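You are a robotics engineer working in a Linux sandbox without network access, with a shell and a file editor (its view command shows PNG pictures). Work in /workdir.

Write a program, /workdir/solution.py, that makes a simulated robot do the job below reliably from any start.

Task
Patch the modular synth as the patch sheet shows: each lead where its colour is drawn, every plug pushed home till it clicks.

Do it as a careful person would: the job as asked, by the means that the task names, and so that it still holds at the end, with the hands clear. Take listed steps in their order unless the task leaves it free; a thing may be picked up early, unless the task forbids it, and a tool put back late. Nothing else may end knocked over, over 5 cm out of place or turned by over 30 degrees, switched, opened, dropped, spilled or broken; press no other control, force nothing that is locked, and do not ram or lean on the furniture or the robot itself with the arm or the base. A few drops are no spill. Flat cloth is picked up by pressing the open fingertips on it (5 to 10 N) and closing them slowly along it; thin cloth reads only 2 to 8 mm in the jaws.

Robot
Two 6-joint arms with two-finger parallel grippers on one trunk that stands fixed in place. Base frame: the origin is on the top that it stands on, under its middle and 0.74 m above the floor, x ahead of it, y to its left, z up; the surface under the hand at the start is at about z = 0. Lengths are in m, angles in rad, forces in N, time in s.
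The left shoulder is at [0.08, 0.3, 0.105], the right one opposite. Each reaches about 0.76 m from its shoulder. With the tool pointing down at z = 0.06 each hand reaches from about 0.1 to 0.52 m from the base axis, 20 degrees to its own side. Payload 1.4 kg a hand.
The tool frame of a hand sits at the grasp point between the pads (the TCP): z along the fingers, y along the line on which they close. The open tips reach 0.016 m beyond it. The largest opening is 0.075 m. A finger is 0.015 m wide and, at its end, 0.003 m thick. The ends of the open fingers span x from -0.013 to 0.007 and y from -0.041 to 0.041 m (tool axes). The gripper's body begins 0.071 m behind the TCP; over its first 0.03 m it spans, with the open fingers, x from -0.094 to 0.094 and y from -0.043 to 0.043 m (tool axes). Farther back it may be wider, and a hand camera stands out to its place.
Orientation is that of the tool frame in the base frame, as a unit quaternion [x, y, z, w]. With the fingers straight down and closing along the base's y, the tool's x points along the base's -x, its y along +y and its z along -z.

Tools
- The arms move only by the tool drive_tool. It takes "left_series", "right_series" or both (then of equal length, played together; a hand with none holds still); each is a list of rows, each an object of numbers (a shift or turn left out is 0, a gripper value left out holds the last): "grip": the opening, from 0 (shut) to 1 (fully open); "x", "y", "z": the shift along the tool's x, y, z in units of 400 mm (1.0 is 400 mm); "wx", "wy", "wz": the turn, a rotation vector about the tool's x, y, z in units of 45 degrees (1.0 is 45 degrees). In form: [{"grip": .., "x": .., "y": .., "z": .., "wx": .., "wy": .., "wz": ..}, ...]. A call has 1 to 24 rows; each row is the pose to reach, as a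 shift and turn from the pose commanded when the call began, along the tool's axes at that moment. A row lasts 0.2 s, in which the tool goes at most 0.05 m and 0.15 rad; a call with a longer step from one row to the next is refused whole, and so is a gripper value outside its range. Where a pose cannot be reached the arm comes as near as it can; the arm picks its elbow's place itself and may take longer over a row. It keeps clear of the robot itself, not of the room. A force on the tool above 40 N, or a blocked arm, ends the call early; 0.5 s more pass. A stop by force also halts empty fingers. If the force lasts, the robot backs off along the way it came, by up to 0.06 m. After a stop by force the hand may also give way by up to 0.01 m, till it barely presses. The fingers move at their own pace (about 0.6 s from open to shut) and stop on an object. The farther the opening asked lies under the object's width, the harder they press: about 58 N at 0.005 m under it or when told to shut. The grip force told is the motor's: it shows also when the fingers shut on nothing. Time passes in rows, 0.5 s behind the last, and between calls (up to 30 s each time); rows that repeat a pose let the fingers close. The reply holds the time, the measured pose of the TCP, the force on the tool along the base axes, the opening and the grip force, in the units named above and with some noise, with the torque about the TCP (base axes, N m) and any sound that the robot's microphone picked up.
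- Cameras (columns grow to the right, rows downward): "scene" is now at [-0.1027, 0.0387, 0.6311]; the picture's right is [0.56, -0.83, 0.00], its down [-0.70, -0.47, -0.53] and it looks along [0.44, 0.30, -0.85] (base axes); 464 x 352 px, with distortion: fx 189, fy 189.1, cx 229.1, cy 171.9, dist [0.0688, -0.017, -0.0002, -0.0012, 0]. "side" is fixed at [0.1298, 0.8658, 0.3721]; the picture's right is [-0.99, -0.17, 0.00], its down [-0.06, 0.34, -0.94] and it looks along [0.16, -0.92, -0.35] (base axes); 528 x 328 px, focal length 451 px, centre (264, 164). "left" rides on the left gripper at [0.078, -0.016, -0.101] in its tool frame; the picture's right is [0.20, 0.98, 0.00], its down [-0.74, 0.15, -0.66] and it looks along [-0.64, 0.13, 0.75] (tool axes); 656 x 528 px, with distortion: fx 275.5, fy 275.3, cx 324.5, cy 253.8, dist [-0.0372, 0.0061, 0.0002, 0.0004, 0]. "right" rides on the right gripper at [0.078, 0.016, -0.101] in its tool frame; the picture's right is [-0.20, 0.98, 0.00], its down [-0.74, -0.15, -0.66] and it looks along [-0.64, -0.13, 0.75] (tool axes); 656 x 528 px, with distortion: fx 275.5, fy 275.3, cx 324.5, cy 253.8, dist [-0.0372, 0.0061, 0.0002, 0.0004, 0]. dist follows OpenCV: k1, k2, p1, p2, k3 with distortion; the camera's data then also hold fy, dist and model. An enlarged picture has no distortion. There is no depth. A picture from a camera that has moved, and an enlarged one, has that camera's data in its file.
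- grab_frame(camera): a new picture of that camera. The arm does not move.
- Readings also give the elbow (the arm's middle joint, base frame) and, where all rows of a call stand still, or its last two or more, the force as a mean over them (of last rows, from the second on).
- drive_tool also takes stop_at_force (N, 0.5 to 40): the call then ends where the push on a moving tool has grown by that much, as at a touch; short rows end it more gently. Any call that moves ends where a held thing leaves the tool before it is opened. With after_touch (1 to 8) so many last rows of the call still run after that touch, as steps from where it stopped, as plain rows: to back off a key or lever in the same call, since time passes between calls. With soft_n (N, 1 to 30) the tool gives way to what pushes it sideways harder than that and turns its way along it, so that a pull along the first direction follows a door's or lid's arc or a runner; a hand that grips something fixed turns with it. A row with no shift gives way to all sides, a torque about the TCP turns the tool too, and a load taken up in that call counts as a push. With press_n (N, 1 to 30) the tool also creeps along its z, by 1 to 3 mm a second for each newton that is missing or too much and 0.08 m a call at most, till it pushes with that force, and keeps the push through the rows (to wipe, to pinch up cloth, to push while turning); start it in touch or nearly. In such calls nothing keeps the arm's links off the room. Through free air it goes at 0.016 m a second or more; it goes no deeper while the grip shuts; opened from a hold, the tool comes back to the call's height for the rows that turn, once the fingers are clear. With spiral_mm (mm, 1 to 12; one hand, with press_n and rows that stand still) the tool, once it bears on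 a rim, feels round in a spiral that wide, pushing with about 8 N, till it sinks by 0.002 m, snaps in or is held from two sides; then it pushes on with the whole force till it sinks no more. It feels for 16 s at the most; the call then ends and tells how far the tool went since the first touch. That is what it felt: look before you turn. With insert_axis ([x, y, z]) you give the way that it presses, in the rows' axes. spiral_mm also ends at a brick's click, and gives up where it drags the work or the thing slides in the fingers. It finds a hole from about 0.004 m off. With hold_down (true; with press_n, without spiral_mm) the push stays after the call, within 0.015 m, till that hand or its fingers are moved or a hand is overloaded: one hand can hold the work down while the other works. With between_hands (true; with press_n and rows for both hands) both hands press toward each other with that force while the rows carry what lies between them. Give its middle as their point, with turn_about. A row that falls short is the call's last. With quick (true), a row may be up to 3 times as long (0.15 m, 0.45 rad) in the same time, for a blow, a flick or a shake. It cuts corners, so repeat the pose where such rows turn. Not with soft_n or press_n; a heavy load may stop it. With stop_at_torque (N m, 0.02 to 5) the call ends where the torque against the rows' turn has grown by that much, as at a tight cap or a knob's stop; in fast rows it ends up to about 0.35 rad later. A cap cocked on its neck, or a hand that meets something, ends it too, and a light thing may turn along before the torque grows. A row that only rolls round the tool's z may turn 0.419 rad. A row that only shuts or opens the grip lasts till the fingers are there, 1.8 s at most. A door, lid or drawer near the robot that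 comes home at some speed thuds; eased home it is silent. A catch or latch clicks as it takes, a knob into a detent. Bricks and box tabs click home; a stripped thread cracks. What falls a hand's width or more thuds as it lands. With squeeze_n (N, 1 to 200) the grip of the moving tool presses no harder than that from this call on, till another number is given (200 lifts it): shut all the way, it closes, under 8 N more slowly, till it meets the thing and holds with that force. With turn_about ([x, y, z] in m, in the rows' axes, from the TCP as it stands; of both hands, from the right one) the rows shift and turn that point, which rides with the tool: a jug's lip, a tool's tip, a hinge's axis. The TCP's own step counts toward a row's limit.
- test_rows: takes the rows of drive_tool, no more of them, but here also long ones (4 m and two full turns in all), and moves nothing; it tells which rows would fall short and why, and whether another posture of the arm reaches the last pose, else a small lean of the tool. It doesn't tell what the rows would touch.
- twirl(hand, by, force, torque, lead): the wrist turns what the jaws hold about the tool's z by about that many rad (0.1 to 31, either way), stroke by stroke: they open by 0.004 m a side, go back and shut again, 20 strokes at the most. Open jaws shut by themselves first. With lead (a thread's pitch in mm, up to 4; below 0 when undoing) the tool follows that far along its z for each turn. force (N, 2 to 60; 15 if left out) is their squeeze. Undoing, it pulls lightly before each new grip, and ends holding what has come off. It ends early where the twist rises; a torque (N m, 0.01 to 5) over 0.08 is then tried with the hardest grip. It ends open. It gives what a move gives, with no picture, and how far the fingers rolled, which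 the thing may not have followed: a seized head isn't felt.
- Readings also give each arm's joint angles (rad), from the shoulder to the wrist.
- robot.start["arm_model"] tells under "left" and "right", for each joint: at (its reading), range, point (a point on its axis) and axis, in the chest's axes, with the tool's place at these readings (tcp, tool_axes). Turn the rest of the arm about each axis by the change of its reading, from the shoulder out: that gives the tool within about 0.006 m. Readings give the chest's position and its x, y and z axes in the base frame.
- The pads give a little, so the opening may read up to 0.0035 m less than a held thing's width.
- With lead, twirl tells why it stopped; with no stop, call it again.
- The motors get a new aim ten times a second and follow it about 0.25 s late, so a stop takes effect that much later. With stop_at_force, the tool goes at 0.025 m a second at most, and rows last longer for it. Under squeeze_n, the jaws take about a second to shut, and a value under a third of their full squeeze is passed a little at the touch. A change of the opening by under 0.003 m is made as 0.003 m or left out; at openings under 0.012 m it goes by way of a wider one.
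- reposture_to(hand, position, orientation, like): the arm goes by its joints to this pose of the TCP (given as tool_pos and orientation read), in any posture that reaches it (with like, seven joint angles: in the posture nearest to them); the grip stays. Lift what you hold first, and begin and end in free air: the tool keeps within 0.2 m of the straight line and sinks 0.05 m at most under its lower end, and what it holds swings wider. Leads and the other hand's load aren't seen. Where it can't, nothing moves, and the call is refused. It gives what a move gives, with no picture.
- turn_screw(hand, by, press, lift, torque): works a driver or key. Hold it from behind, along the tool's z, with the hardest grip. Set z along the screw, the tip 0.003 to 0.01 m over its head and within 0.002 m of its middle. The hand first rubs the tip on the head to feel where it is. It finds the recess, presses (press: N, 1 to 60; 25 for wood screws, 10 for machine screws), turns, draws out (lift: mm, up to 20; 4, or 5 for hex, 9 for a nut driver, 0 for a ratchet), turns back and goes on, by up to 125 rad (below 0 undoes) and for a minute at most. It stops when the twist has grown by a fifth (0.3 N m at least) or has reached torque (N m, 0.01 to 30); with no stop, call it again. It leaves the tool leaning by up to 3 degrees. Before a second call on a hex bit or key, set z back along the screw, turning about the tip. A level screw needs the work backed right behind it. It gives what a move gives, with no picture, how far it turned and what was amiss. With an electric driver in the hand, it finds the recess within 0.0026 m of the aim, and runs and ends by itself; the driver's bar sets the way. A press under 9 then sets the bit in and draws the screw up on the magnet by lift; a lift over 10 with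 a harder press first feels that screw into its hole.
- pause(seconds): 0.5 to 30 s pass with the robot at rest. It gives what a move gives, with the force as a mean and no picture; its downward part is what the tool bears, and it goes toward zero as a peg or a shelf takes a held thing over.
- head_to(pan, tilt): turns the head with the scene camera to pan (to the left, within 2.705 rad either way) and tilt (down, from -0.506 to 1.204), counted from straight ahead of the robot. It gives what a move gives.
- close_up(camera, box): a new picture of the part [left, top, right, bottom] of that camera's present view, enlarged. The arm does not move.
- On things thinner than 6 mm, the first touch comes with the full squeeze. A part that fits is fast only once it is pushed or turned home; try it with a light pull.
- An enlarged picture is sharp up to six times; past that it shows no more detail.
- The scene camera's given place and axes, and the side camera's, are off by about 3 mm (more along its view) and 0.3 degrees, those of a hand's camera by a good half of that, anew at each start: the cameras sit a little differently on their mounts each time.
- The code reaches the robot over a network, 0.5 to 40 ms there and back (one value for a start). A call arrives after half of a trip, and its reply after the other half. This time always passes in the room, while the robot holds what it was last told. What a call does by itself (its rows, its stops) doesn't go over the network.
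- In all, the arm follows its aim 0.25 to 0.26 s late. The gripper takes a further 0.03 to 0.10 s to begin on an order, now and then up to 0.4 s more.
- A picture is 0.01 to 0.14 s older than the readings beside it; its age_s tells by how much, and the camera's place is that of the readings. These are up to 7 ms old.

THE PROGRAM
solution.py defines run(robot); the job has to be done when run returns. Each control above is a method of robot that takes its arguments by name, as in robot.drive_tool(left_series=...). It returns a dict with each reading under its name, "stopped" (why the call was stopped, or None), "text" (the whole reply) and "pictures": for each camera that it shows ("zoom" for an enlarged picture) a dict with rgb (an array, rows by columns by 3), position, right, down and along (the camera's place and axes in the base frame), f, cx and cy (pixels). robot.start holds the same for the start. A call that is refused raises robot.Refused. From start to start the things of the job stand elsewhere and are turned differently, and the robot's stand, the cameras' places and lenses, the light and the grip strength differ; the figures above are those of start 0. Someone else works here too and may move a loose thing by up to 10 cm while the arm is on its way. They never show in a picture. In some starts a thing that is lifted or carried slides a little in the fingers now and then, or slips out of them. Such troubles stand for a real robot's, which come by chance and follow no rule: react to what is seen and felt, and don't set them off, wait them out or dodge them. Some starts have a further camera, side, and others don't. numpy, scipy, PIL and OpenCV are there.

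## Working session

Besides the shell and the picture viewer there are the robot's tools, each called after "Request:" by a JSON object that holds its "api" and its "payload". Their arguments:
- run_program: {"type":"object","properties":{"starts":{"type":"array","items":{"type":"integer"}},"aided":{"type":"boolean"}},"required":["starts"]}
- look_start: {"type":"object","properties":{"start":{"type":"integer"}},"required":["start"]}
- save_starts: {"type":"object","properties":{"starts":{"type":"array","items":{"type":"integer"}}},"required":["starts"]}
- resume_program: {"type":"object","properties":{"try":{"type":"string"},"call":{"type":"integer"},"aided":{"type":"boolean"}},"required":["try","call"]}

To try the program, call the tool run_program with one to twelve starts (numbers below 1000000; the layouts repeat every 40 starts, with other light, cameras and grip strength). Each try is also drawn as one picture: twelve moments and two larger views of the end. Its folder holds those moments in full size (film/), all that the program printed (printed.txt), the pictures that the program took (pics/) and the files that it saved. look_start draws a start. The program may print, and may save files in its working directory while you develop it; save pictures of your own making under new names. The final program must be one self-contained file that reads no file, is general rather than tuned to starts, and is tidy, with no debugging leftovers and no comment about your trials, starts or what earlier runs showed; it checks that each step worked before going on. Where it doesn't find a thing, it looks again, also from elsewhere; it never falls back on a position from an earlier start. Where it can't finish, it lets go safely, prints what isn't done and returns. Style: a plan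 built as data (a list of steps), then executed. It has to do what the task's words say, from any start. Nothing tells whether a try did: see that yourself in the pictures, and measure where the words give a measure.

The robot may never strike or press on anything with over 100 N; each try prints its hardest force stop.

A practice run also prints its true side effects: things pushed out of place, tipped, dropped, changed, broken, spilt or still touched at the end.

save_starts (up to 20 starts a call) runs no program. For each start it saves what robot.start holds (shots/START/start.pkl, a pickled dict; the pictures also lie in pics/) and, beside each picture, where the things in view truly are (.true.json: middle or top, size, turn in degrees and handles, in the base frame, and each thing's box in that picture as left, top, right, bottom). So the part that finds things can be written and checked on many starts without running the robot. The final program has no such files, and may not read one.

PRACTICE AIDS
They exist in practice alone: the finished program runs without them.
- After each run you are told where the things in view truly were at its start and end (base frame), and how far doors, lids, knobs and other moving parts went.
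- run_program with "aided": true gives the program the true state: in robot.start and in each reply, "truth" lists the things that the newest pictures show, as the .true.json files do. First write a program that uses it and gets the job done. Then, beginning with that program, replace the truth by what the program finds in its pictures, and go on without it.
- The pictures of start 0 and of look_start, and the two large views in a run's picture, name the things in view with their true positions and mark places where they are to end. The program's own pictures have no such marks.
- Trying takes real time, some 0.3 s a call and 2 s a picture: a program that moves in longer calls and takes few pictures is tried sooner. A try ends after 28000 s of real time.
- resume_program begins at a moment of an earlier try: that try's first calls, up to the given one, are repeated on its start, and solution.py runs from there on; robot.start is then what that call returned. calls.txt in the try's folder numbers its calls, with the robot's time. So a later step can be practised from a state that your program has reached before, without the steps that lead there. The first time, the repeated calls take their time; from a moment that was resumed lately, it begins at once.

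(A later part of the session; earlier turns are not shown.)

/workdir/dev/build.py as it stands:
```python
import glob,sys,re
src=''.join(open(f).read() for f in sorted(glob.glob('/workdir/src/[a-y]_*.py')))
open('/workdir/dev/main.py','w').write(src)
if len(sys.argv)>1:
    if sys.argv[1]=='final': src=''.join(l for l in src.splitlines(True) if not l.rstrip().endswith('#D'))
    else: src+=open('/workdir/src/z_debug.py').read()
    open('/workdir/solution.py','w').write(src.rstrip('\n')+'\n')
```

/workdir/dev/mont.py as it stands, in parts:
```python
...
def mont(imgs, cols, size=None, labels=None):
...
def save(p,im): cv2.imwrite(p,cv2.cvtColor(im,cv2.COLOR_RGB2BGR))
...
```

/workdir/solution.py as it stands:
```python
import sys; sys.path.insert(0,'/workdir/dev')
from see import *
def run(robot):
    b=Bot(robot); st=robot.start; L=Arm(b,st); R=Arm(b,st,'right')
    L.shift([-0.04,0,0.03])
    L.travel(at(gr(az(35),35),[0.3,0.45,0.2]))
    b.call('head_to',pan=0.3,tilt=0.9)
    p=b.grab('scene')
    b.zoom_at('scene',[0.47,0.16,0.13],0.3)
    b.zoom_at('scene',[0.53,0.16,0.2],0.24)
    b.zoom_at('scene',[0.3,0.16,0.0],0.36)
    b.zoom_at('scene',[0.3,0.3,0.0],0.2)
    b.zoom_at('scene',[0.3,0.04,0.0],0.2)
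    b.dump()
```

```bash
cd /workdir; cat src/f_job.py
```

```text
# ---------------------------------------------------------------- the job

CLUTTER = 0.015
PLUG_WIDTH, PIN_WIDTH = (0.008, 0.0118), (0.0008, 0.0045)
PICK_OPENING = 0.022
SKEWS = (-55, -60, -65, -51, 80, 90, 70, 62)
LEANS = (0, -12, 12, -24, 24, -34, 34)
FIRST_MEETING = plug_at([0.30, 0.07, 0.15], heading(-117))
SECOND_MEETING = plug_at([0.32, 0.08, 0.155], heading(-78))
PIN_HOLD, BODY_HOLD = UP * (FINGERTIP + 0.003), UP * (FINGERTIP + 0.010)


def holding(plug, side, skew):
    """The left tool's pose that holds this plug from `side`, the plug at `skew` degrees to the fingers.

    With a skew below 0 the plug points away from the hand's camera, with one above 0 toward it.
    """
    ahead, a = plug[:3, 2], np.radians(skew)
    side = unit(side - ahead * (side @ ahead)) * np.sign(skew)
    R = axes(ahead * np.cos(a) - side * np.sin(a), ahead * np.sin(a) + side * np.cos(a))
    return pose(R, apply(plug, UP * (-0.018 if skew < 0 else -0.014)), GRASP)


def leaning(plug, degrees):
    """Upward, turned about the plug's axis."""
    return rot(plug[:3, 2] * np.radians(degrees)) @ UP


def on_pin(plug, gap=0.0):
    """The right tool's pose that holds this plug by its pin, or waits `gap` before that."""
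    ahead = plug[:3, 2]
    return pose(axes(-ahead, np.cross(ahead, leaning(plug, 45))), apply(plug, UP * gap), PIN_HOLD)


def from_behind(plug, gap=0.0):
    """The left tool's pose that holds this plug along its fingers, or waits `gap` above and behind that."""
    return pose(axes(plug[:3, 2], -UP), apply(plug, UP * -0.6 * gap) + UP * gap, BODY_HOLD)


def resting(arm):
    outward = heading(35 if arm.side > 0 else 15)
    return pose(axes(0.7 * outward - 0.7 * UP, -UP), [0.3, 0.45, 0.2] if arm.side > 0 else [0.3, -0.24, 0.2])


class Job:
    def __init__(self, robot):
        self.robot, self.reply = robot, robot.start
        self.left, self.right = Arm(self, "left"), Arm(self, "right")
        self.scene = Picture(robot.start["pictures"]["scene"])
        self.cast = self.scene.table_colour()
        self.panel = None
        self.table = None
        self.patch = {}
        self.plugged = {}
        self.held = None
        self.skew = None
        self.misreading = {}

    def note(self, *args): pass  #D
    def trace(self, *args): pass  #D
    def call(self, control, **arguments):
        try:
            self.reply = getattr(self.robot, control)(**arguments)
        except self.robot.Refused as refusal:
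            raise Setback(f"{control} was refused: {refusal}") from refusal
        return self.reply

    def close_up(self, camera, view, point, radius):
        """An enlarged picture of what lies within `radius` of the point in this view of the camera."""
        half = view.size / 2 * min(1.0, 2 * radius / MM * view.scale(point) / view.size[0])
        centre = np.clip(view.project(point), half, view.size - half)
        box = np.round(np.r_[centre - half, centre + half]).astype(int).tolist()
        return self.robot.close_up(camera=camera, box=box)["pictures"]["zoom"]

    def scene_view(self, point, radius):
        return Picture(self.close_up("scene", self.scene, np.array(point), radius), self.cast)

    # ---- what is where

    def seated(self, jack):
        """The pose of a plug that is home in this jack."""
        return plug_at(apply(self.panel, on_panel(JACKS[jack])), -self.panel[:3, 2])

    def anchor(self, colour):
        """Where this lead's cable leaves a plug that is already home, if one is."""
        ends = [apply(self.seated(jack), PLUG_TAIL) for jack, c in self.plugged.items() if c == colour]
        return ends[0] if ends else None

    def clearance(self, arm, M, opening, over_table=True):
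        """How far the hand at M keeps from the table, the synth with its knobs and plugs, and the sheet."""
        fingers, body = arm.hull(opening)
        balls = np.vstack([fingers, body])
        points, radii = apply(M, balls[:, :3]), balls[:, 3]
        height = points[:, 2] - radii
        room = [height[len(fingers):].min() - CLUTTER, height.min() if over_table else 1]
        if self.panel is not None:
            u, v, h = apply(inv(self.panel), points).T
            back = (v - h) * np.sqrt(0.5)
            outside = np.c_[abs(u) - 0.152, np.max([h - 0.004, -0.046 - back, points[:, 2] - 0.128], 0)]
            synth = norm(np.maximum(outside, 0), axis=1) + np.minimum(outside.max(1), 0)
            sheet = 0.08 + 0.3 * points[:, 2] - back
            posts = [(uv, h, 0.010) for uv in KNOBS for h in (0.008,)]
            posts += [(JACKS[jack], h, 0.007) for jack in self.plugged for h in (0.008, 0.02, 0.032, 0.045)]
            gaps = [norm(np.c_[u, v, h] - on_panel(uv, z), axis=1) - r for uv, z, r in posts]
            room.append((np.min([synth, sheet] + gaps, 0) - radii).min())
        return min(room)

    def rest(self):
        for arm in (self.right, self.left):
            if apart(arm.pose(), resting(arm))[0] > 0.04:
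                arm.travel(resting(arm))

    def find_synth(self):
        for middle in ([0.45, 0.16, 0.12], [0.42, -0.05, 0.12], [0.42, 0.35, 0.12]):
            picture = self.scene_view(middle, 0.3)
            M, score = search_panel(picture, facing_robot([middle[0], middle[1], PANEL_HEIGHT], PANEL_SLOPE), 170,
                                    range(-12, 13, 3), (0.93, 1, 1.07))
            self.note("synth", round(score, 2), M[:3, 3])  #D
            if score > 0.4:
                M = fit_panel(picture, M)[0]
                ray = M[:3, 3] - picture.position
                place = picture.position + ray * (PANEL_HEIGHT - picture.position[2]) / ray[2]
                yaw = np.arctan2(M[0, 0], -M[1, 0])
                self.panel = pose(rot(UP * yaw) @ facing_robot(place, PANEL_SLOPE)[:3, :3], place)
                return picture
        raise Setback("the synth isn't in sight")

    def survey(self):
        """With both hands out of the way, find the synth and map the table."""
        self.rest()
        self.find_synth()
        self.table = TableMap([self.scene_view([0.3, y, 0], 0.23) for y in (0.0, 0.33)], self.panel,
                              [self.seated(jack) for jack in self.plugged])

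    def begin(self):
        self.left.shift([-0.04, 0, 0.03])
        self.rest()
        for pan, tilt in ((0.12, 0.9), (0.3, 0.75), (-0.05, 0.8)):
            self.call("head_to", pan=pan, tilt=tilt)
            self.scene = Picture(self.robot.grab_frame(camera="scene")["pictures"]["scene"])
            try:
                self.survey()
            except Setback:
                continue
            for radius in (0.3, 0.38):
                self.patch = read_sheet(self.scene_view(self.panel[:3, 3] + [0.1, 0, 0.13], radius), self.panel)
                if self.patch:
                    return
        raise Setback("the synth or its patch sheet can't be made out")

    def watch(self, arm, colour, guess, reach, turn=0.12):
        """The pose of the plug that should be near `guess`, as this arm's camera and readings have it."""
        for radius in (0.03 + 0.7 * reach, 0.04 + 1.4 * reach):
            picture = arm.close_view(apply(guess, PLUG_MIDDLE), radius)
            spotted, match = spot_plug(picture, colour, guess, reach)
            plug, share = fit_plug(picture, colour, spotted, turn, 0.004 + 0.3 * reach)
            self.note("watch", arm.name, round(match, 2), round(share, 2), (plug[:3, 3] - guess[:3, 3]) * 1000, np.degrees(np.cross(guess[:3, 2], plug[:3, 2])), "in tool", (inv(arm.pose()) @ plug)[:3, 3] * 1000, picture=picture, plug=plug)  #D
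            if match > 0.25 and share > 0.35:
                return plug
            reach *= 1.5
        raise Setback(f"the {arm.name} hand's camera doesn't show the {colour} plug where it should be")

    def holds(self, arm, widths):
        if not widths[0] < arm.opening() < widths[1]:
            raise Setback(f"the {arm.name} hand's opening reads {arm.opening() / MM:.1f} mm: it has no proper hold")

    # ---- picking a plug up

    def grasps(self, plug):
        """Ways to pick this plug up as (cost, skew, lean, offset to the side), the cheapest first."""
        others = sum(self.table.layers.values())
        others *= 1 - filled(others.shape, self.table.shadow(apply(plug, np.vstack([BODY, TAPER]) * [1.15, 1.15, 1])))
        others += 2 * cv2.erode(others, np.ones((6, 6)))
        across = np.cross(UP, plug[:3, 2])
        crowding = {}
        for offset in (0, -0.003, 0.003):
            spots = [apply(plug, UP * z) + across * (offset + side * (PICK_OPENING / 2 + d))
                     for side in (-1, 1) for d in (-0.001, 0.002, 0.005) for z in np.arange(-26, -5, 2) * MM]
            crowding[offset] = 2 * sample(others, self.table.shadow(np.array([spots]))).mean() + 30 * abs(offset)
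        offset = min(crowding, key=crowding.get)
        ways = []
        for rank, skew in enumerate(SKEWS):
            for lean in LEANS:
                M = holding(plug, leaning(plug, lean), skew)
                room = min(self.clearance(self.left, shifted(M, UP * z), PICK_OPENING, False) for z in (0, 0.025, 0.05))
                if room < 0.006:
                    continue
                q, margin = self.left.reach(M)
                margin = min(margin, self.left.solve(shifted(M, UP * 0.06), q)[1])
                if margin > 0.08:
                    cost = (crowding[offset] + 0.05 * (rank % 4) + (lean / 35) ** 2
                            + 60 * max(0, 0.022 - room) + 4 * max(0, 0.25 - margin))
                    ways.append((cost, skew, lean, offset))
        return sorted(ways)

    def pick_up(self, colour, attempt):
        self.survey()
        wanted = 2 - list(self.plugged.values()).count(colour)
        plugs = self.table.plugs(colour)[:wanted]
        ways = sorted(((way, plug) for plug in plugs for way in self.grasps(plug)[:1]), key=lambda item: item[0])
        self.note("plugs", colour, self.table.scores, [(p[:2, 3], np.degrees(np.arctan2(p[1, 2], p[0, 2])).round()) for p in plugs], [np.round(w, 3) for w, _ in ways], table=plugs)  #D
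        if not ways:
            raise Setback(f"no {colour} plug lies where it can be picked up")
        (_, self.skew, lean, offset), plug = ways[attempt % len(ways)]
        left = self.left

        def above(height):
            M = holding(plug, leaning(plug, lean), self.skew)
            return shifted(M, UP * height + np.cross(UP, plug[:3, 2]) * offset)

        left.grip(PICK_OPENING)
        left.travel(above(0.06))
        plug = self.watch(left, colour, plug, 0.025)
        left.move(above(0.018))
        plug = self.watch(left, colour, plug, 0.008)
        left.move(above(-0.001), step=0.007, in_touch=True)
        left.grip(0)
        self.held = inv(left.pose()) @ plug
        self.held[1, 3] = 0
        self.holds(left, PLUG_WIDTH)
        left.shift(UP * 0.07)
        self.holds(left, PLUG_WIDTH)

    # ---- changing hands

    def close_in(self, arm, colour, plug, aim, gaps, tolerance):
        """Steer the hand by its camera to aim(plug, gap) for each gap, and on till it is within the tolerance."""
        expected = plug[:3, 3]
        plug = self.watch(arm, colour, shifted(plug, self.misreading.get(arm.name, 0)), 0.035)
        for gap in gaps + (0.0,) * 3:
            arm.move(aim(plug, gap), step=0.01)
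            plug = self.watch(arm, colour, plug, 0.008)
            if gap == 0 and (abs(apply(inv(arm.pose()), aim(plug, 0)[:3, 3])) < tolerance).all():
                break
        self.misreading[arm.name] = plug[:3, 3] - expected
        return plug

    def hand_over(self, colour, attempt):
        left, right = self.left, self.right
        left.travel(holding(FIRST_MEETING, leaning(FIRST_MEETING, 45), self.skew), self.anchor(colour))
        self.holds(left, PLUG_WIDTH)
        plug = left.pose() @ self.held
        right.grip(0.018)
        right.travel(on_pin(shifted(plug, self.misreading.get("right", 0)), 0.05))
        plug = self.close_in(right, colour, plug, on_pin, (0.02,), np.array([2.5, 3.5, 2.5]) * MM)
        if right.grip(0) > PIN_WIDTH[1]:
            right.grip(0.018)
            right.shift(plug[:3, 2] * 0.004)
            right.grip(0)
        self.holds(right, PIN_WIDTH)
        self.held = inv(right.pose()) @ plug
        left.grip(0.03)
        left.shift(left.pose()[:3, 2] * -0.05 + UP * 0.015)

    def take_back(self, colour, attempt):
        left, right = self.left, self.right
        right.move(shifted(on_pin(SECOND_MEETING), self.misreading["right"]), step=0.02)
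        self.holds(right, PIN_WIDTH)
        plug = shifted(right.pose() @ self.held, -self.misreading["right"])
        left.travel(from_behind(shifted(SECOND_MEETING, self.misreading.get("left", 0)), 0.045))
        plug = self.close_in(left, colour, plug, from_behind, (0.015,), np.array([2.5, 3, 2.5]) * MM)
        self.held = inv(left.pose()) @ plug
        left.grip(0)
        self.holds(left, PLUG_WIDTH)
        right.grip(0.018)
        right.shift(plug[:3, 2] * 0.035)
        right.travel(resting(right))
        self.holds(left, PLUG_WIDTH)
        self.held = plug_at(self.held[:3, 3] * [1, 0, 1], self.held[:3, 2] * [1, 0, 1])

    # ---- pushing a plug home

    def sight_jack(self, colour, jack, panel, reach):
        """From the left camera: the panel's pose, and the pin's tip in its frame, counted from the jack."""
        picture = self.left.view()
        panel, score = search_panel(picture, panel, reach, (-6, -3, 0, 3, 6), (0.92, 1, 1.08))
        panel, share = fit_panel(picture, panel)
        self.note("panel", round(score, 2), round(share, 2), panel[:3, 3], panel[:3, 2])  #D
        if score < 0.25 or share < 0.1:
            raise Setback("the left hand's camera doesn't make out the panel")
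        tool = self.left.pose()
        spotted, match = spot_plug(picture, colour, tool @ self.held, 0.006)
        plug, share = fit_plug(picture, colour, spotted, 0.004, 0.0002, length=0.005)
        if match < 0.25:
            raise Setback("the plug isn't where it should be in the left hand")
        self.held = inv(tool) @ plug
        tip = apply(inv(panel) @ plug, PLUG_TIP) - on_panel(JACKS[jack])
        self.note("in hand", round(match, 2), round(share, 2), self.held[:3, 3] * 1000, self.held[:3, 2], "tip", tip * 1000, picture=picture, plug=plug, panel=panel)  #D
        return panel, tip

    def push_home(self, colour, jack):
        left, panel = self.left, self.panel

        def before(height):
            straight = axes(-panel[:3, 2], -panel[:3, 1]) @ axes(self.held[:3, 2], np.eye(3)[0]).T
            return pose(straight, apply(panel, on_panel(JACKS[jack], height)), apply(self.held, PLUG_TIP))

        left.travel(before(0.055), self.anchor(colour))
        self.holds(left, PLUG_WIDTH)
        panel, tip = self.sight_jack(colour, jack, panel, 130)
        for force in (25, 30, 30):
            for height in (0.02, 0.006, 0.006, 0.006):
                left.move(before(height), step=0.01)
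                panel, tip = self.sight_jack(colour, jack, panel, 20)
                if tip[2] < 0.011 and norm(tip[:2]) < 0.0015:
                    break
            reply = left.drive([{}] * 3, press_n=force, spiral_mm=5, insert_axis=self.held[:3, 2].tolist())
            self.note("spiral", [l for l in reply["text"].split("\n") if not l.startswith(("left_", "right_", "chest", "head", "time"))], reply["left_ft_force"])  #D
            self.holds(left, PLUG_WIDTH)
            panel, tip = self.sight_jack(colour, jack, panel, 20)
            if "snap" in reply["text"] and tip[2] < -0.008:
                self.plugged[jack] = colour
                left.grip(0.019)
                left.shift(panel[:3, 2] * 0.05 + UP * 0.01)
                return
            left.shift(panel[:3, 2] * (0.012 - tip[2]), in_touch=True)
        raise Setback(f"the plug didn't click into {jack}")

    def let_go(self):
        """Lay down whatever a hand holds, and open both."""
        for arm in (self.right, self.left):
            arm.grip(0.03)

    def plug_in(self, colour, jack):
        for attempt in range(1):
            try:
                self.pick_up(colour, attempt)
                self.hand_over(colour, attempt)
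                self.take_back(colour, attempt)
                self.push_home(colour, jack)
                return
            except Setback as setback:
                print(f"{colour} into {jack}: {setback}")
                raise


def make_plan(job):
    """The (colour, jack) steps: leads that lie on top first, but never a jack before one right below it."""
    def blocks(upper, lower):
        return any(abs(JACKS[a][0] - JACKS[b][0]) < 20 and JACKS[a][1] > JACKS[b][1]
                   for a in job.patch[upper] for b in job.patch[lower])

    waiting = sorted(job.patch, key=lambda c: (job.table.pieces(c), max(JACKS[jack][1] for jack in job.patch[c])))
    plan = []
    while waiting:
        colour = next((c for c in waiting if not any(blocks(c, other) for other in waiting if other != c)), waiting[0])
        waiting.remove(colour)
        by_distance = sorted(job.patch[colour], key=lambda jack: norm(job.seated(jack)[:3, 3] - FIRST_MEETING[:3, 3]))
        plan += [(colour, jack) for jack in by_distance]
    return plan


def run(robot):
    job = Job(robot)
    job.begin()
    plan = make_plan(job)
    job.note("plan", plan)  #D
    for colour, jack in plan:
        job.plug_in(colour, jack)
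    job.rest()
```

```bash
cd /workdir/dev; python3 build.py dev; python3 -c "import ast;ast.parse(open('/workdir/solution.py').read())"; cat show.py
```

```text
import sys,glob
from mont import *
# show.py run pattern cols w h [start end]
run,pat,cols,w,h=sys.argv[1],sys.argv[2],int(sys.argv[3]),int(sys.argv[4]),int(sys.argv[5])
d=glob.glob(f'/workdir/runs/{run}*')[0]
fs=sorted(sum([glob.glob(f'{d}/{p}') for p in pat.split(',')],[]))
fs=[f for f in fs if not f.endswith('.json')]
if len(sys.argv)>6: fs=fs[int(sys.argv[6]):int(sys.argv[7])]
save('/workdir/dev/v/a.png',mont([cv2.imread(f)[:,:,::-1] for f in fs],cols,(w,h),[f.split('/')[-1][:-4] for f in fs]))
print(len(fs))
```

Request:
{"api": "run_program", "payload": {"starts": [0]}}

```text
start 0: the program ran to its end; ended at 198 s after 120 calls; force stops 0; side effects: modular red lead a is still touched; modular red lead is still touched; picture: runs/024_start0/film.png
truly, at the start (base frame, m): yellow synth lead middle [0.24, 0.356, 0.004]; yellow patch plug middle [0.201, 0.257, 0.006], turned -11.0 degrees; yellow patch plug middle [0.237, 0.252, 0.006], turned -9.0 degrees; red synth lead middle [0.263, -0.039, 0.009]; red patch plug middle [0.219, 0.056, 0.006], turned -7.0 degrees; red patch plug middle [0.256, 0.067, 0.006], turned -173.0 degrees; blue synth lead middle [0.252, 0.047, 0.003]; blue patch plug middle [0.249, 0.153, 0.006], turned 6.0 degrees; blue patch plug middle [0.287, 0.147, 0.006], turned 69.0 degrees; green synth lead middle [0.288, 0.379, 0.003]; green patch plug middle [0.287, 0.274, 0.006], turned -172.0 degrees; green patch plug middle [0.325, 0.279, 0.006], turned 15.0 degrees; sequencer knob middle [0.446, 0.255, 0.103], turned to 141.3 degrees (shut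 0.0, open 270.0); oscillator knob middle [0.448, 0.199, 0.103], turned to 0.0 degrees (shut 0.0, open 270.0); black piano key middle [0.448, -0.27, 0.014], turned -89.0 degrees; black piano key middle [0.443, -0.229, 0.014], turned -90.0 degrees
truly, at the end (base frame, m): yellow synth lead middle [0.24, 0.356, 0.004]; yellow patch plug middle [0.201, 0.257, 0.006], turned -11.0 degrees; yellow patch plug middle [0.237, 0.252, 0.006], turned -9.0 degrees; red synth lead middle [0.308, 0.177, 0.055]; red patch plug middle [0.381, 0.18, 0.064], turned -179.0 degrees; red patch plug middle [0.393, 0.155, 0.053], turned 128.0 degrees; blue synth lead middle [0.24, 0.052, 0.003]; blue patch plug middle [0.271, 0.15, 0.006], turned -3.0 degrees; blue patch plug middle [0.287, 0.145, 0.006], turned 6.0 degrees; green synth lead middle [0.288, 0.379, 0.003]; green patch plug middle [0.287, 0.274, 0.006], turned -172.0 degrees; green patch plug middle [0.325, 0.279, 0.006], turned 15.0 degrees; oscillator knob middle [0.448, 0.199, 0.103], turned to 0.0 degrees (shut 0.0, open 270.0); modular synth middle [0.445, 0.143, 0.063], turned -89.0 degrees; filter knob middle [0.449, 0.143, 0.103], turned to 270.0 degrees (shut 0.0, open 270.0); sequencer knob middle [0.447, 0.255, 0.103], turned to 141.3 degrees (shut 0.0, open 270.0)
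truly, parts that move: sequencer knob turns from 0 (shut) to 270 (open) degrees: 141.3 at the start, 141.3 to 141.3 on the way, 141.3 at the end; oscillator knob turns from 0 (shut) to 270 (open) degrees: 0 at the start, 0 to 0 on the way, 0 at the end; filter knob turns from 0 (shut) to 270 (open) degrees: 270 at the start, 270 to 270 on the way, 270 at the end; wobbler knob turns from 0 (shut) to 270 (open) degrees: 135 at the start, 135 to 135 on the way, 135 at the end; output knob turns from 0 (shut) to 270 (open) degrees: 0 at the start, 0 to 0 on the way, 0 at the end
red into oscillator pulse: the plug didn't click into oscillator pulse
Traceback (most recent call last):
  File "solution.py", line 1099, in run
    _run(_Counted(robot))
    ~~~~^^^^^^^^^^^^^^^^^
  File "solution.py", line 1030, in run
    job.plug_in(colour, jack)
    ~~~~~~~~~~~^^^^^^^^^^^^^^
  File "solution.py", line 1001, in plug_in
    self.push_home(colour, jack)
    ~~~~~~~~~~~~~~^^^^^^^^^^^^^^
  File "solution.py", line 988, in push_home
    raise Setback(f"the plug didn't click into {jack}")
<run_path>.Setback: the plug didn't click into oscillator pulse
```

```bash
cd /workdir/runs/024_start0; ls; cat trace.txt | cut -c1-330
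```

```text
calls.txt
dbg
film
film.png
pics
printed.txt
solution.py
trace.txt
[1] 1.6     left [0.36  0.292 0.144] err [0.4, -1.2, -5.5] F [3.5, 0.2, 0.4] w 0.075
[1] 1.6  route right 1 0.075
[2] 4.5     right [ 0.299 -0.242  0.201] err [-1.0, -2.4, 1.2] F [1.4, 0.4, 1.5] w 0.075
[2] 4.5  route left 1 0.097
[3] 7.6     left [0.298 0.45  0.205] err [-1.8, -0.2, 4.7] F [1.6, -0.7, 2.9] w 0.075
[6] 8.9  synth 0.6 [0.44  0.148 0.066]
[9] 8.9  plan [('red', 'filter in'), ('red', 'oscillator pulse'), ('green', 'output in'), ('green', 'filter out'), ('yellow', 'oscillator pitch'), ('yellow', 'sequencer pitch'), ('blue', 'wobbler sine'), ('blue', 'filter cutoff')]
[10] 8.9  synth 0.6 [0.44  0.148 0.066]
[12] 8.9 <001> plugs red ([0.87, 0.85], [0.85, 0.86, 0.39, 0.69, 0.39, 0.69, 0.87, 0.39, 0.39, 0.4, 0.39, 0.39]) [(([0.253, 0.08 ]), (108.0)), (([0.217, 0.068]), (108.0))] [([ 0.307, 90.   ,  0.   ,  0.003]), ([ 0.42 , 90.   ,  0.   , -0.003])]
[13] 12.6  grip left 0.022 0.0226
[13] 12.6  route left 1 0.031
[14] 17.7     left [0.254 0.065 0.083] err [-0.6, 0.9, 5.1] F [-2.1, 2.3, -0.9] w 0.0226
[15] 17.7 <002> watch left 0.8 0.97 [ 3.5  4.6 -1. ] [-1.  -0.3 -3.7] in tool [18.5  8.5 78. ]
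[16] 19.2     left [0.258 0.07  0.036] err [-0.0, 1.2, 0.8] F [0.0, -0.3, 1.0] w 0.0226
[17] 19.2 <003> watch left 0.83 0.95 [ 2.3 -2.3  0.4] [1.132 0.301 0.624] in tool [12.7  4.2 30.4]
[18] 20.6     left [0.259 0.066 0.018] err [-1.2, -0.5, 2.2] F [-1.8, 2.5, 3.6] w 0.0226
[19] 21.7  grip left 0 0.0101
[20] 23.4     left [0.259 0.067 0.082] err [1.1, 1.6, -6.5] F [-0.1, 1.0, -1.6] w 0.0101
[20] 23.4  route left 1 0.035
[22] 29.8     left [0.299 0.088 0.164] err [-0.9, -0.4, 5.5] F [1.0, -1.3, 0.6] w 0.0101
[23] 31.1  grip right 0.018 0.0176
[23] 31.1  route right 1 0.043
[24] 35.6     right [0.264 0.008 0.152] err [-2.7, 1.4, -3.3] F [0.8, 0.0, 1.1] w 0.0176
[25] 35.6 <004> watch right 0.48 0.63 [-14.3   3.   20.7] [-0.546  0.287 -0.856] in tool [-9.8 25.2 66.2]
[26] 37.3     right [0.264 0.037 0.174] err [-1.9, 0.2, -2.5] F [-1.6, -1.8, -0.7] w 0.0176
[27] 37.3 <005> watch right 0.54 0.61 [ 3.2  0.3 -0.7] [-0.071  0.034 -0.377] in tool [-4.6 -2.1 43. ]
[28] 38.6     right [0.278 0.053 0.175] err [-0.2, -1.2, -0.3] F [-1.2, -2.9, -0.5] w 0.0176
[29] 38.6 <006> watch right 0.55 0.58 [ 0.342 -0.033 -0.571] [-0.12   0.072  0.416] in tool [ 0.1 -0.1 21.8]
[30] 39.8  grip right 0 0.0019
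[31] 40.9  grip left 0.03 0.0301
[32] 42.6     left [0.267 0.106 0.215] err [-0.7, 1.1, 1.9] F [0.6, 1.2, -2.0] w 0.0301
[33] 44.9     right [0.316 0.063 0.176] err [2.2, -0.4, 1.9] F [-3.2, -1.4, -0.9] w 0.0019
[33] 44.9  route left 1 0.052
[34] 50.4     left [0.312 0.133 0.196] err [3.7, 0.1, -3.8] F [0.6, -1.3, 1.6] w 0.0301
[35] 50.4 <007> watch left 0.79 1.0 [ 7.  -0.5  6.9] [-0.656 -0.134  0.504] in tool [32.   5.  56.4]
[36] 51.8     left [0.32  0.115 0.178] err [-0.7, 0.2, -0.2] F [-0.1, 1.1, 1.4] w 0.0301
[37] 51.8 <008> watch left 0.81 1.0 [ 0.167 -1.244  0.422] [-0.3   -0.064  0.014] in tool [14.4  0.6 37.9]
[38] 52.9     left [0.323 0.105 0.163] err [-0.3, 0.2, -0.5] F [-0.5, 0.6, 1.1] w 0.0301
[39] 52.9 <009> watch left 0.79 1.0 [ 0.316 -0.331  0.038] [ 0.799  0.171 -0.05 ] in tool [-0.5  0.4 28.2]
[40] 54.1  grip left 0 0.0101
[41] 55.2  grip right 0.018 0.0179
[42] 56.5     right [0.325 0.028 0.168] err [1.9, 0.0, -9.0] F [2.3, 1.5, -0.7] w 0.0179
[42] 56.5  route right 1 0.052
[43] 60.6     right [ 0.299 -0.239  0.206] err [-1.0, 0.6, 5.7] F [0.4, -0.1, -1.4] w 0.0179
[43] 60.6  route left 1 0.012
[44] 64.7     left [0.334 0.154 0.111] err [0.6, -2.2, -2.9] F [0.8, 0.5, -1.0] w 0.0101
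[45] 64.7  panel 0.41 0.33 [0.433 0.147 0.068] [-0.692 -0.036  0.721]
[45] 64.7 <010> in hand 0.74 0.85 [-0.2  1.  28.2] [0.015 0.    1.   ] tip [ 4.4  1.7 57.3]
[46] 66.4     left [0.36  0.158 0.084] err [1.0, -1.1, 0.7] F [-2.1, -0.8, 1.8] w 0.0101
[47] 66.4  panel 0.55 0.39 [0.434 0.147 0.067] [-0.689 -0.037  0.724]
[47] 66.4 <011> in hand 0.74 0.85 [-0.4  0.6 28.1] [ 0.015 -0.     1.   ] tip [ 0.7  0.9 20.8]
[48] 67.7     left [0.369 0.159 0.074] err [-0.5, -0.0, 0.3] F [-1.4, 0.7, -0.2] w 0.0101
[49] 67.7  panel 0.57 0.43 [0.434 0.146 0.068] [-0.689 -0.037  0.724]
[49] 67.7 <012> in hand 0.75 0.83 [-0.3  0.8 28. ] [ 0.015 -0.     1.   ] tip [-0.7 -0.6  6.4]
[50] 71.8  spiral ["left joints allow a turn about the tool's z of: [2.443, -1.745]", 'the left tool went since the first touch: [0.0069, 0.0001, -0.0064]', 'heard: snap', 'stopped in row 3 (left hand): it sank and bears again, or is held from two sides; the commanded pose is now the measured one'] [1.5, -0.7, -0.4]
[51] 71.8  panel 0.48 0.44 [0.434 0.146 0.068] [-0.688 -0.037  0.725]
[51] 71.8 <013> in hand 0.74 0.8 [-0.1  0.5 28.2] [ 0.015 -0.     1.   ] tip [  0.    1.1 -15.9]
[52] 73.0  grip left 0.019 0.0191
[53] 74.5     left [0.352 0.157 0.105] err [0.5, 0.1, -0.6] F [0.9, 0.9, -1.1] w 0.0191
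[53] 74.5  route left 1 0.002
[54] 77.6     left [0.297 0.449 0.198] err [-2.7, -0.6, -1.9] F [-0.1, -0.8, -1.3] w 0.0191
[55] 77.6  synth 0.59 [0.44  0.148 0.066]
[57] 77.6 <014> plugs red ([0.83], [0.83, 0.45, 0.39, 0.39, 0.39, 0.64, 0.38, 0.46, 0.37, 0.44]) [(([0.203, 0.052]), (-156.0))] [([ 0.303, 80.   ,  0.   ,  0.   ])]
[58] 79.7  grip left 0.022 0.0221
[58] 79.7  route left 1 0.012
[59] 83.4     left [0.217 0.057 0.078] err [-2.9, -2.5, 0.8] F [-1.9, 1.6, -1.0] w 0.0221
[60] 83.4 <015> watch left 0.82 0.97 [-4.7  4.9  1.8] [ 0.8 -1.9  0.2] in tool [ 3.7  7.3 72.4]
[61] 84.8     left [0.217 0.063 0.037] err [2.3, -0.7, -1.1] F [1.0, -0.4, 0.3] w 0.0221
[62] 84.8 <016> watch left 0.79 0.96 [ 2.1 -2.8 -1.5] [ 0.639 -1.404 -0.223] in tool [14.6 -1.5 32.6]
[63] 86.1     left [0.216 0.062 0.02 ] err [0.2, 1.2, 2.0] F [0.6, 0.9, 3.1] w 0.0221
[64] 87.2  grip left 0 0.0103
[65] 89.0     left [0.219 0.061 0.087] err [0.8, 0.9, -2.4] F [0.5, -0.1, -2.1] w 0.0103
[65] 89.0  route left 1 0.04
[66] 92.1     left [0.3   0.091 0.159] err [-1.1, 1.0, 1.3] F [1.9, -1.2, 0.7] w 0.0103
[67] 93.0  grip right 0.018 0.0179
[67] 93.0  route right 1 0.056
[68] 97.5     right [0.255 0.014 0.164] err [-0.4, 3.3, -5.4] F [0.9, -0.8, 1.8] w 0.0179
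[69] 97.5 <017> watch right 0.51 0.65 [ 2.5  3.6 -1. ] [ 1.207 -0.625  0.498] in tool [-5.5  1.2 72.1]
[70] 99.0     right [0.271 0.041 0.168] err [-1.2, 0.8, 0.3] F [-1.9, -2.0, 0.5] w 0.0179
[71] 99.0 <018> watch right 0.49 0.66 [ 2.4 -0.6 -0.6] [-0.176  0.081  0.19 ] in tool [-2.3 -3.2 40.8]
[72] 100.4     right [0.282 0.058 0.17 ] err [-1.3, 0.0, 2.4] F [-1.3, -2.0, 1.4] w 0.0179
[73] 100.4 <019> watch right 0.48 0.64 [-0.146 -0.008 -0.422] [-0.24   0.101  0.51 ] in tool [ 1.3 -2.8 20.9]
[74] 101.6  grip right 0 0.0019
[75] 102.7  grip left 0.03 0.0302
[76] 104.4     left [0.274 0.114 0.21 ] err [0.5, -0.5, 1.3] F [-0.4, -1.1, -1.0] w 0.0302
[77] 106.7     right [0.318 0.07  0.179] err [-0.7, 3.8, 6.4] F [-2.7, -1.7, 0.6] w 0.0019
[77] 106.7  route left 1 0.059
[78] 112.0     left [0.318 0.132 0.205] err [2.1, 0.9, -2.7] F [-1.0, -1.5, 1.0] w 0.0302
[79] 112.0 <020> watch left 0.74 0.83 [ 3.9  3.5 -1.8] [-0.847 -0.201  0.577] in tool [38.6  1.7 48.9]
[80] 113.4     left [0.323 0.12  0.181] err [1.6, 0.1, 0.3] F [0.5, 2.1, 1.0] w 0.0302
[81] 113.4 <021> watch left 0.82 1.0 [ 0.021 -0.725 -0.325] [-0.264 -0.063 -0.003] in tool [15.7 -1.9 36.9]
[82] 114.6     left [0.323 0.111 0.166] err [-0.5, 0.2, 0.7] F [-0.1, -0.3, 1.6] w 0.0302
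[83] 114.6 <022> watch left 0.8 1.0 [ 0.397 -0.352  0.402] [ 0.367  0.087 -0.039] in tool [ 0.2  0.6 28.3]
[84] 115.7  grip left 0 0.01
[85] 116.8  grip right 0.018 0.0179
[86] 118.1     right [0.327 0.037 0.17 ] err [1.3, 1.4, -8.1] F [2.5, 1.4, 0.4] w 0.0179
[86] 118.1  route right 1 0.049
[87] 122.6     right [ 0.282 -0.245  0.194] err [-17.8, -5.4, -6.3] F [0.9, 0.7, -1.1] w 0.0179
[87] 122.6  route left 6 0.004
[88] 127.2     left [0.332 0.185 0.113] err [-0.8, -0.1, -1.3] F [0.5, 0.4, 0.3] w 0.01
[89] 127.2  panel 0.44 0.34 [0.431 0.147 0.065] [-0.688 -0.037  0.725]
[89] 127.2 <023> in hand 0.73 0.85 [ 0.3  0.7 28.3] [0.004 0.    1.   ] tip [ 1.1  3.1 59.4]
[90] 128.9     left [0.358 0.186 0.084] err [0.3, -0.8, 0.5] F [-0.1, -0.8, 2.2] w 0.01
[91] 128.9  panel 0.55 0.43 [0.433 0.146 0.066] [-0.687 -0.036  0.726]
[91] 128.9 <024> in hand 0.65 0.52 [ 0.2  0.8 28.1] [ 0.004 -0.     1.   ] tip [ 0.4 -0.9 20.9]
[92] 130.2     left [0.37  0.187 0.075] err [0.4, 0.2, 1.6] F [-0.2, 0.1, 1.9] w 0.01
[93] 130.2  panel 0.52 0.43 [0.433 0.146 0.066] [-0.687 -0.036  0.726]
[93] 130.2 <025> in hand 0.6 0.5 [ 0.2  0.6 28.1] [ 0.004 -0.     1.   ] tip [-0.6  1.7  7.2]
[94] 131.2     left [0.369 0.186 0.074] err [-0.1, -0.5, 0.8] F [-1.9, 1.9, -0.9] w 0.01
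[95] 131.2  panel 0.54 0.43 [0.433 0.144 0.066] [-0.687 -0.034  0.726]
[95] 131.2 <026> in hand 0.6 0.22 [ 0.8  2.4 28.1] [ 0.004 -0.     1.   ] tip [-2.3  0.1  5.9]
[96] 132.3     left [0.37  0.184 0.075] err [0.9, 0.8, 0.7] F [-2.3, 1.5, -1.3] w 0.01
[97] 132.3  panel 0.53 0.41 [0.432 0.144 0.066] [-0.688 -0.034  0.725]
[97] 132.3 <027> in hand 0.55 0.15 [-0.1  2.8 27.2] [ 0.004 -0.     1.   ] tip [-1.5  2.1  6.6]
[98] 150.2  spiral ["left joints allow a turn about the tool's z of: [2.443, -1.745]", 'the left tool went since the first touch: [0.0007, -0.0005, 0.0006]'] [-8.7, 2.9, 7.2]
[99] 150.2  panel 0.47 0.38 [0.433 0.144 0.067] [-0.687 -0.032  0.726]
[99] 150.2 <028> in hand 0.65 0.39 [ 0.5  1.  27.8] [ 0.004 -0.     1.   ] tip [-0.2 -7.3 -0.8]
[100] 151.2     left [0.371 0.177 0.071] err [9.9, -6.2, -4.3] F [0.1, 1.1, -2.0] w 0.01
[101] 152.3     left [0.365 0.182 0.075] err [5.3, -1.9, -9.7] F [1.9, -2.2, 1.1] w 0.01
[102] 152.3  panel 0.53 0.41 [0.433 0.146 0.066] [-0.687 -0.034  0.726]
[102] 152.3 <029> in hand 0.56 0.26 [ 0.7  3.  27.4] [ 0.004 -0.     1.   ] tip [ 1.8 -3.4 10.2]
[103] 153.4     left [0.376 0.178 0.08 ] err [5.9, -6.3, 5.6] F [0.3, -1.3, 0.3] w 0.01
[104] 153.4  panel 0.53 0.42 [0.434 0.146 0.066] [-0.687 -0.036  0.726]
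[104] 153.4 <030> in hand 0.66 0.46 [ 0.6  0.6 27.8] [0.004 0.    1.   ] tip [9.6 9.6 6.4]
[105] 154.7     left [0.376 0.182 0.077] err [5.3, -5.0, 3.5] F [0.7, -1.6, -0.1] w 0.01
[106] 154.7  panel 0.55 0.43 [0.433 0.147 0.066] [-0.687 -0.037  0.726]
[106] 154.7 <031> in hand 0.6 0.48 [ 0.5  1.1 27.8] [ 0.004 -0.     1.   ] tip [5.5 7.9 4.7]
[107] 155.7     left [0.37  0.185 0.074] err [0.9, -2.0, -0.3] F [1.7, -2.0, -0.3] w 0.01
[108] 155.7  panel 0.53 0.41 [0.433 0.146 0.066] [-0.687 -0.038  0.726]
[108] 155.7 <032> in hand 0.62 0.36 [ 1.9  4.8 27.9] [0.004 0.    1.   ] tip [-1.8 -0.8  5.2]
[109] 174.0  spiral ["left joints allow a turn about the tool's z of: [2.443, -1.745]", 'the left tool went since the first touch: [0.0006, -0.0005, 0.0005]'] [-8.8, 3.0, 7.2]
[110] 174.0  panel 0.48 0.41 [0.433 0.143 0.066] [-0.686 -0.032  0.727]
[110] 174.0 <033> in hand 0.61 0.61 [ 0.4  0.9 27.5] [ 0.004 -0.     1.   ] tip [-5.  -2.1 -0.7]
[111] 175.0     left [0.371 0.181 0.07 ] err [6.6, -7.1, -7.2] F [0.8, 1.0, -1.1] w 0.01
[112] 176.1     left [0.367 0.178 0.077] err [7.0, -6.3, -7.4] F [2.6, -1.1, 1.0] w 0.01
[113] 176.1  panel 0.55 0.41 [0.433 0.144 0.066] [-0.688 -0.033  0.725]
[113] 176.1 <034> in hand 0.58 0.13 [ 0.5  2.3 27. ] [ 0.004 -0.     1.   ] tip [ 6.1  0.4 10.6]
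[114] 177.2     left [0.372 0.181 0.073] err [1.9, -2.9, 0.0] F [-1.0, -0.9, 0.7] w 0.01
[115] 177.2  panel 0.51 0.39 [0.434 0.146 0.066] [-0.687 -0.035  0.726]
[115] 177.2 <035> in hand 0.55 0.33 [ 2.1  0.1 28.1] [ 0.004 -0.     1.   ] tip [ 6.5 -0.5  4.5]
[116] 178.2     left [0.371 0.186 0.074] err [0.3, -0.8, -0.8] F [2.5, -2.0, 0.6] w 0.01
[117] 178.2  panel 0.54 0.42 [0.433 0.146 0.066] [-0.687 -0.036  0.726]
[117] 178.2 <036> in hand 0.59 0.17 [ 2.3  2.3 27.7] [ 0.004 -0.     1.   ] tip [-0.7 -0.3  5.3]
[118] 196.4  spiral ["left joints allow a turn about the tool's z of: [2.443, -1.745]", 'the left tool went since the first touch: [0.0006, -0.0007, 0.0005]'] [-7.5, 2.6, 7.3]
[119] 196.4  panel 0.48 0.41 [0.433 0.143 0.066] [-0.686 -0.031  0.727]
[119] 196.4 <037> in hand 0.68 0.63 [ 0.8  0.2 26.9] [ 0.004 -0.     1.   ] tip [-4.2 -4.1  0.4]
[120] 197.5     left [0.373 0.181 0.072] err [8.4, -6.8, -4.5] F [0.5, 0.7, -1.8] w 0.01
```

View /workdir/runs/024_start0/film.png

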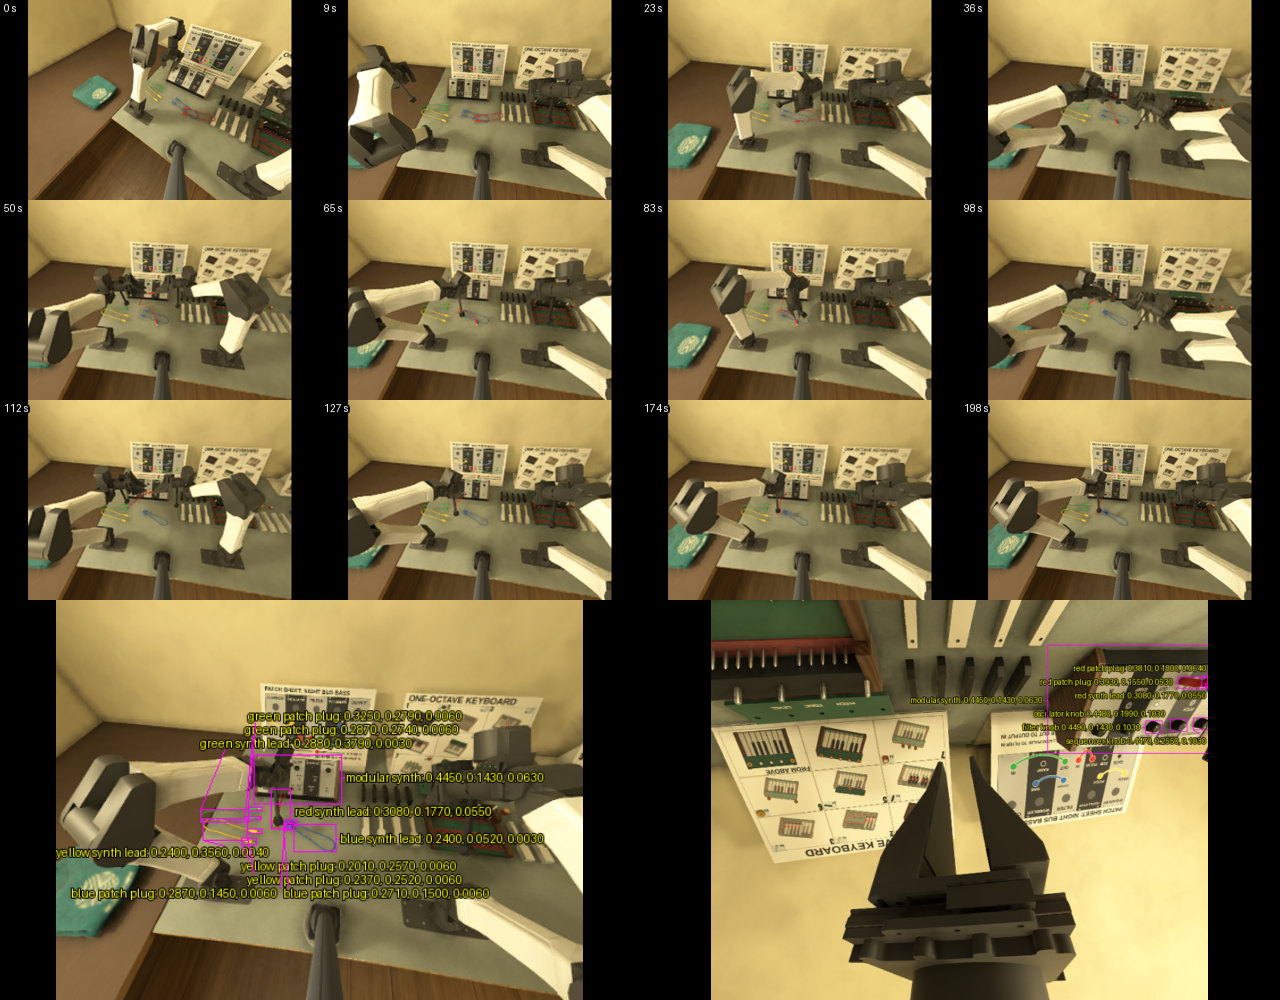

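```bash
cd /workdir/dev; cat > crop.py <<'E'
import sys,glob
from mont import *
# crop.py run ids(comma) x0 y0 x1 y1 cols scale
run=sys.argv[1]; d=glob.glob(f'/workdir/runs/{run}*')[0]
ids=[int(i) for i in sys.argv[2].split(',')]
x0,y0,x1,y1,cols=map(int,sys.argv[3:8]); s=float(sys.argv[8])
ims=[cv2.imread(f'{d}/dbg/{i:03d}.jpg')[y0:y1,x0:x1,::-1] for i in ids]
save('/workdir/dev/v/a.png',mont(ims,cols,(int((x1-x0)*s),int((y1-y0)*s)),[str(i) for i in ids]))
E
python3 crop.py 024 12,25 0 0 656 528 2 1; cp v/a.png v/b.png; python3 crop.py 024 12,13,23,24,25,26,27,28 200 100 400 280 4 2
```

```text
(no output)
```

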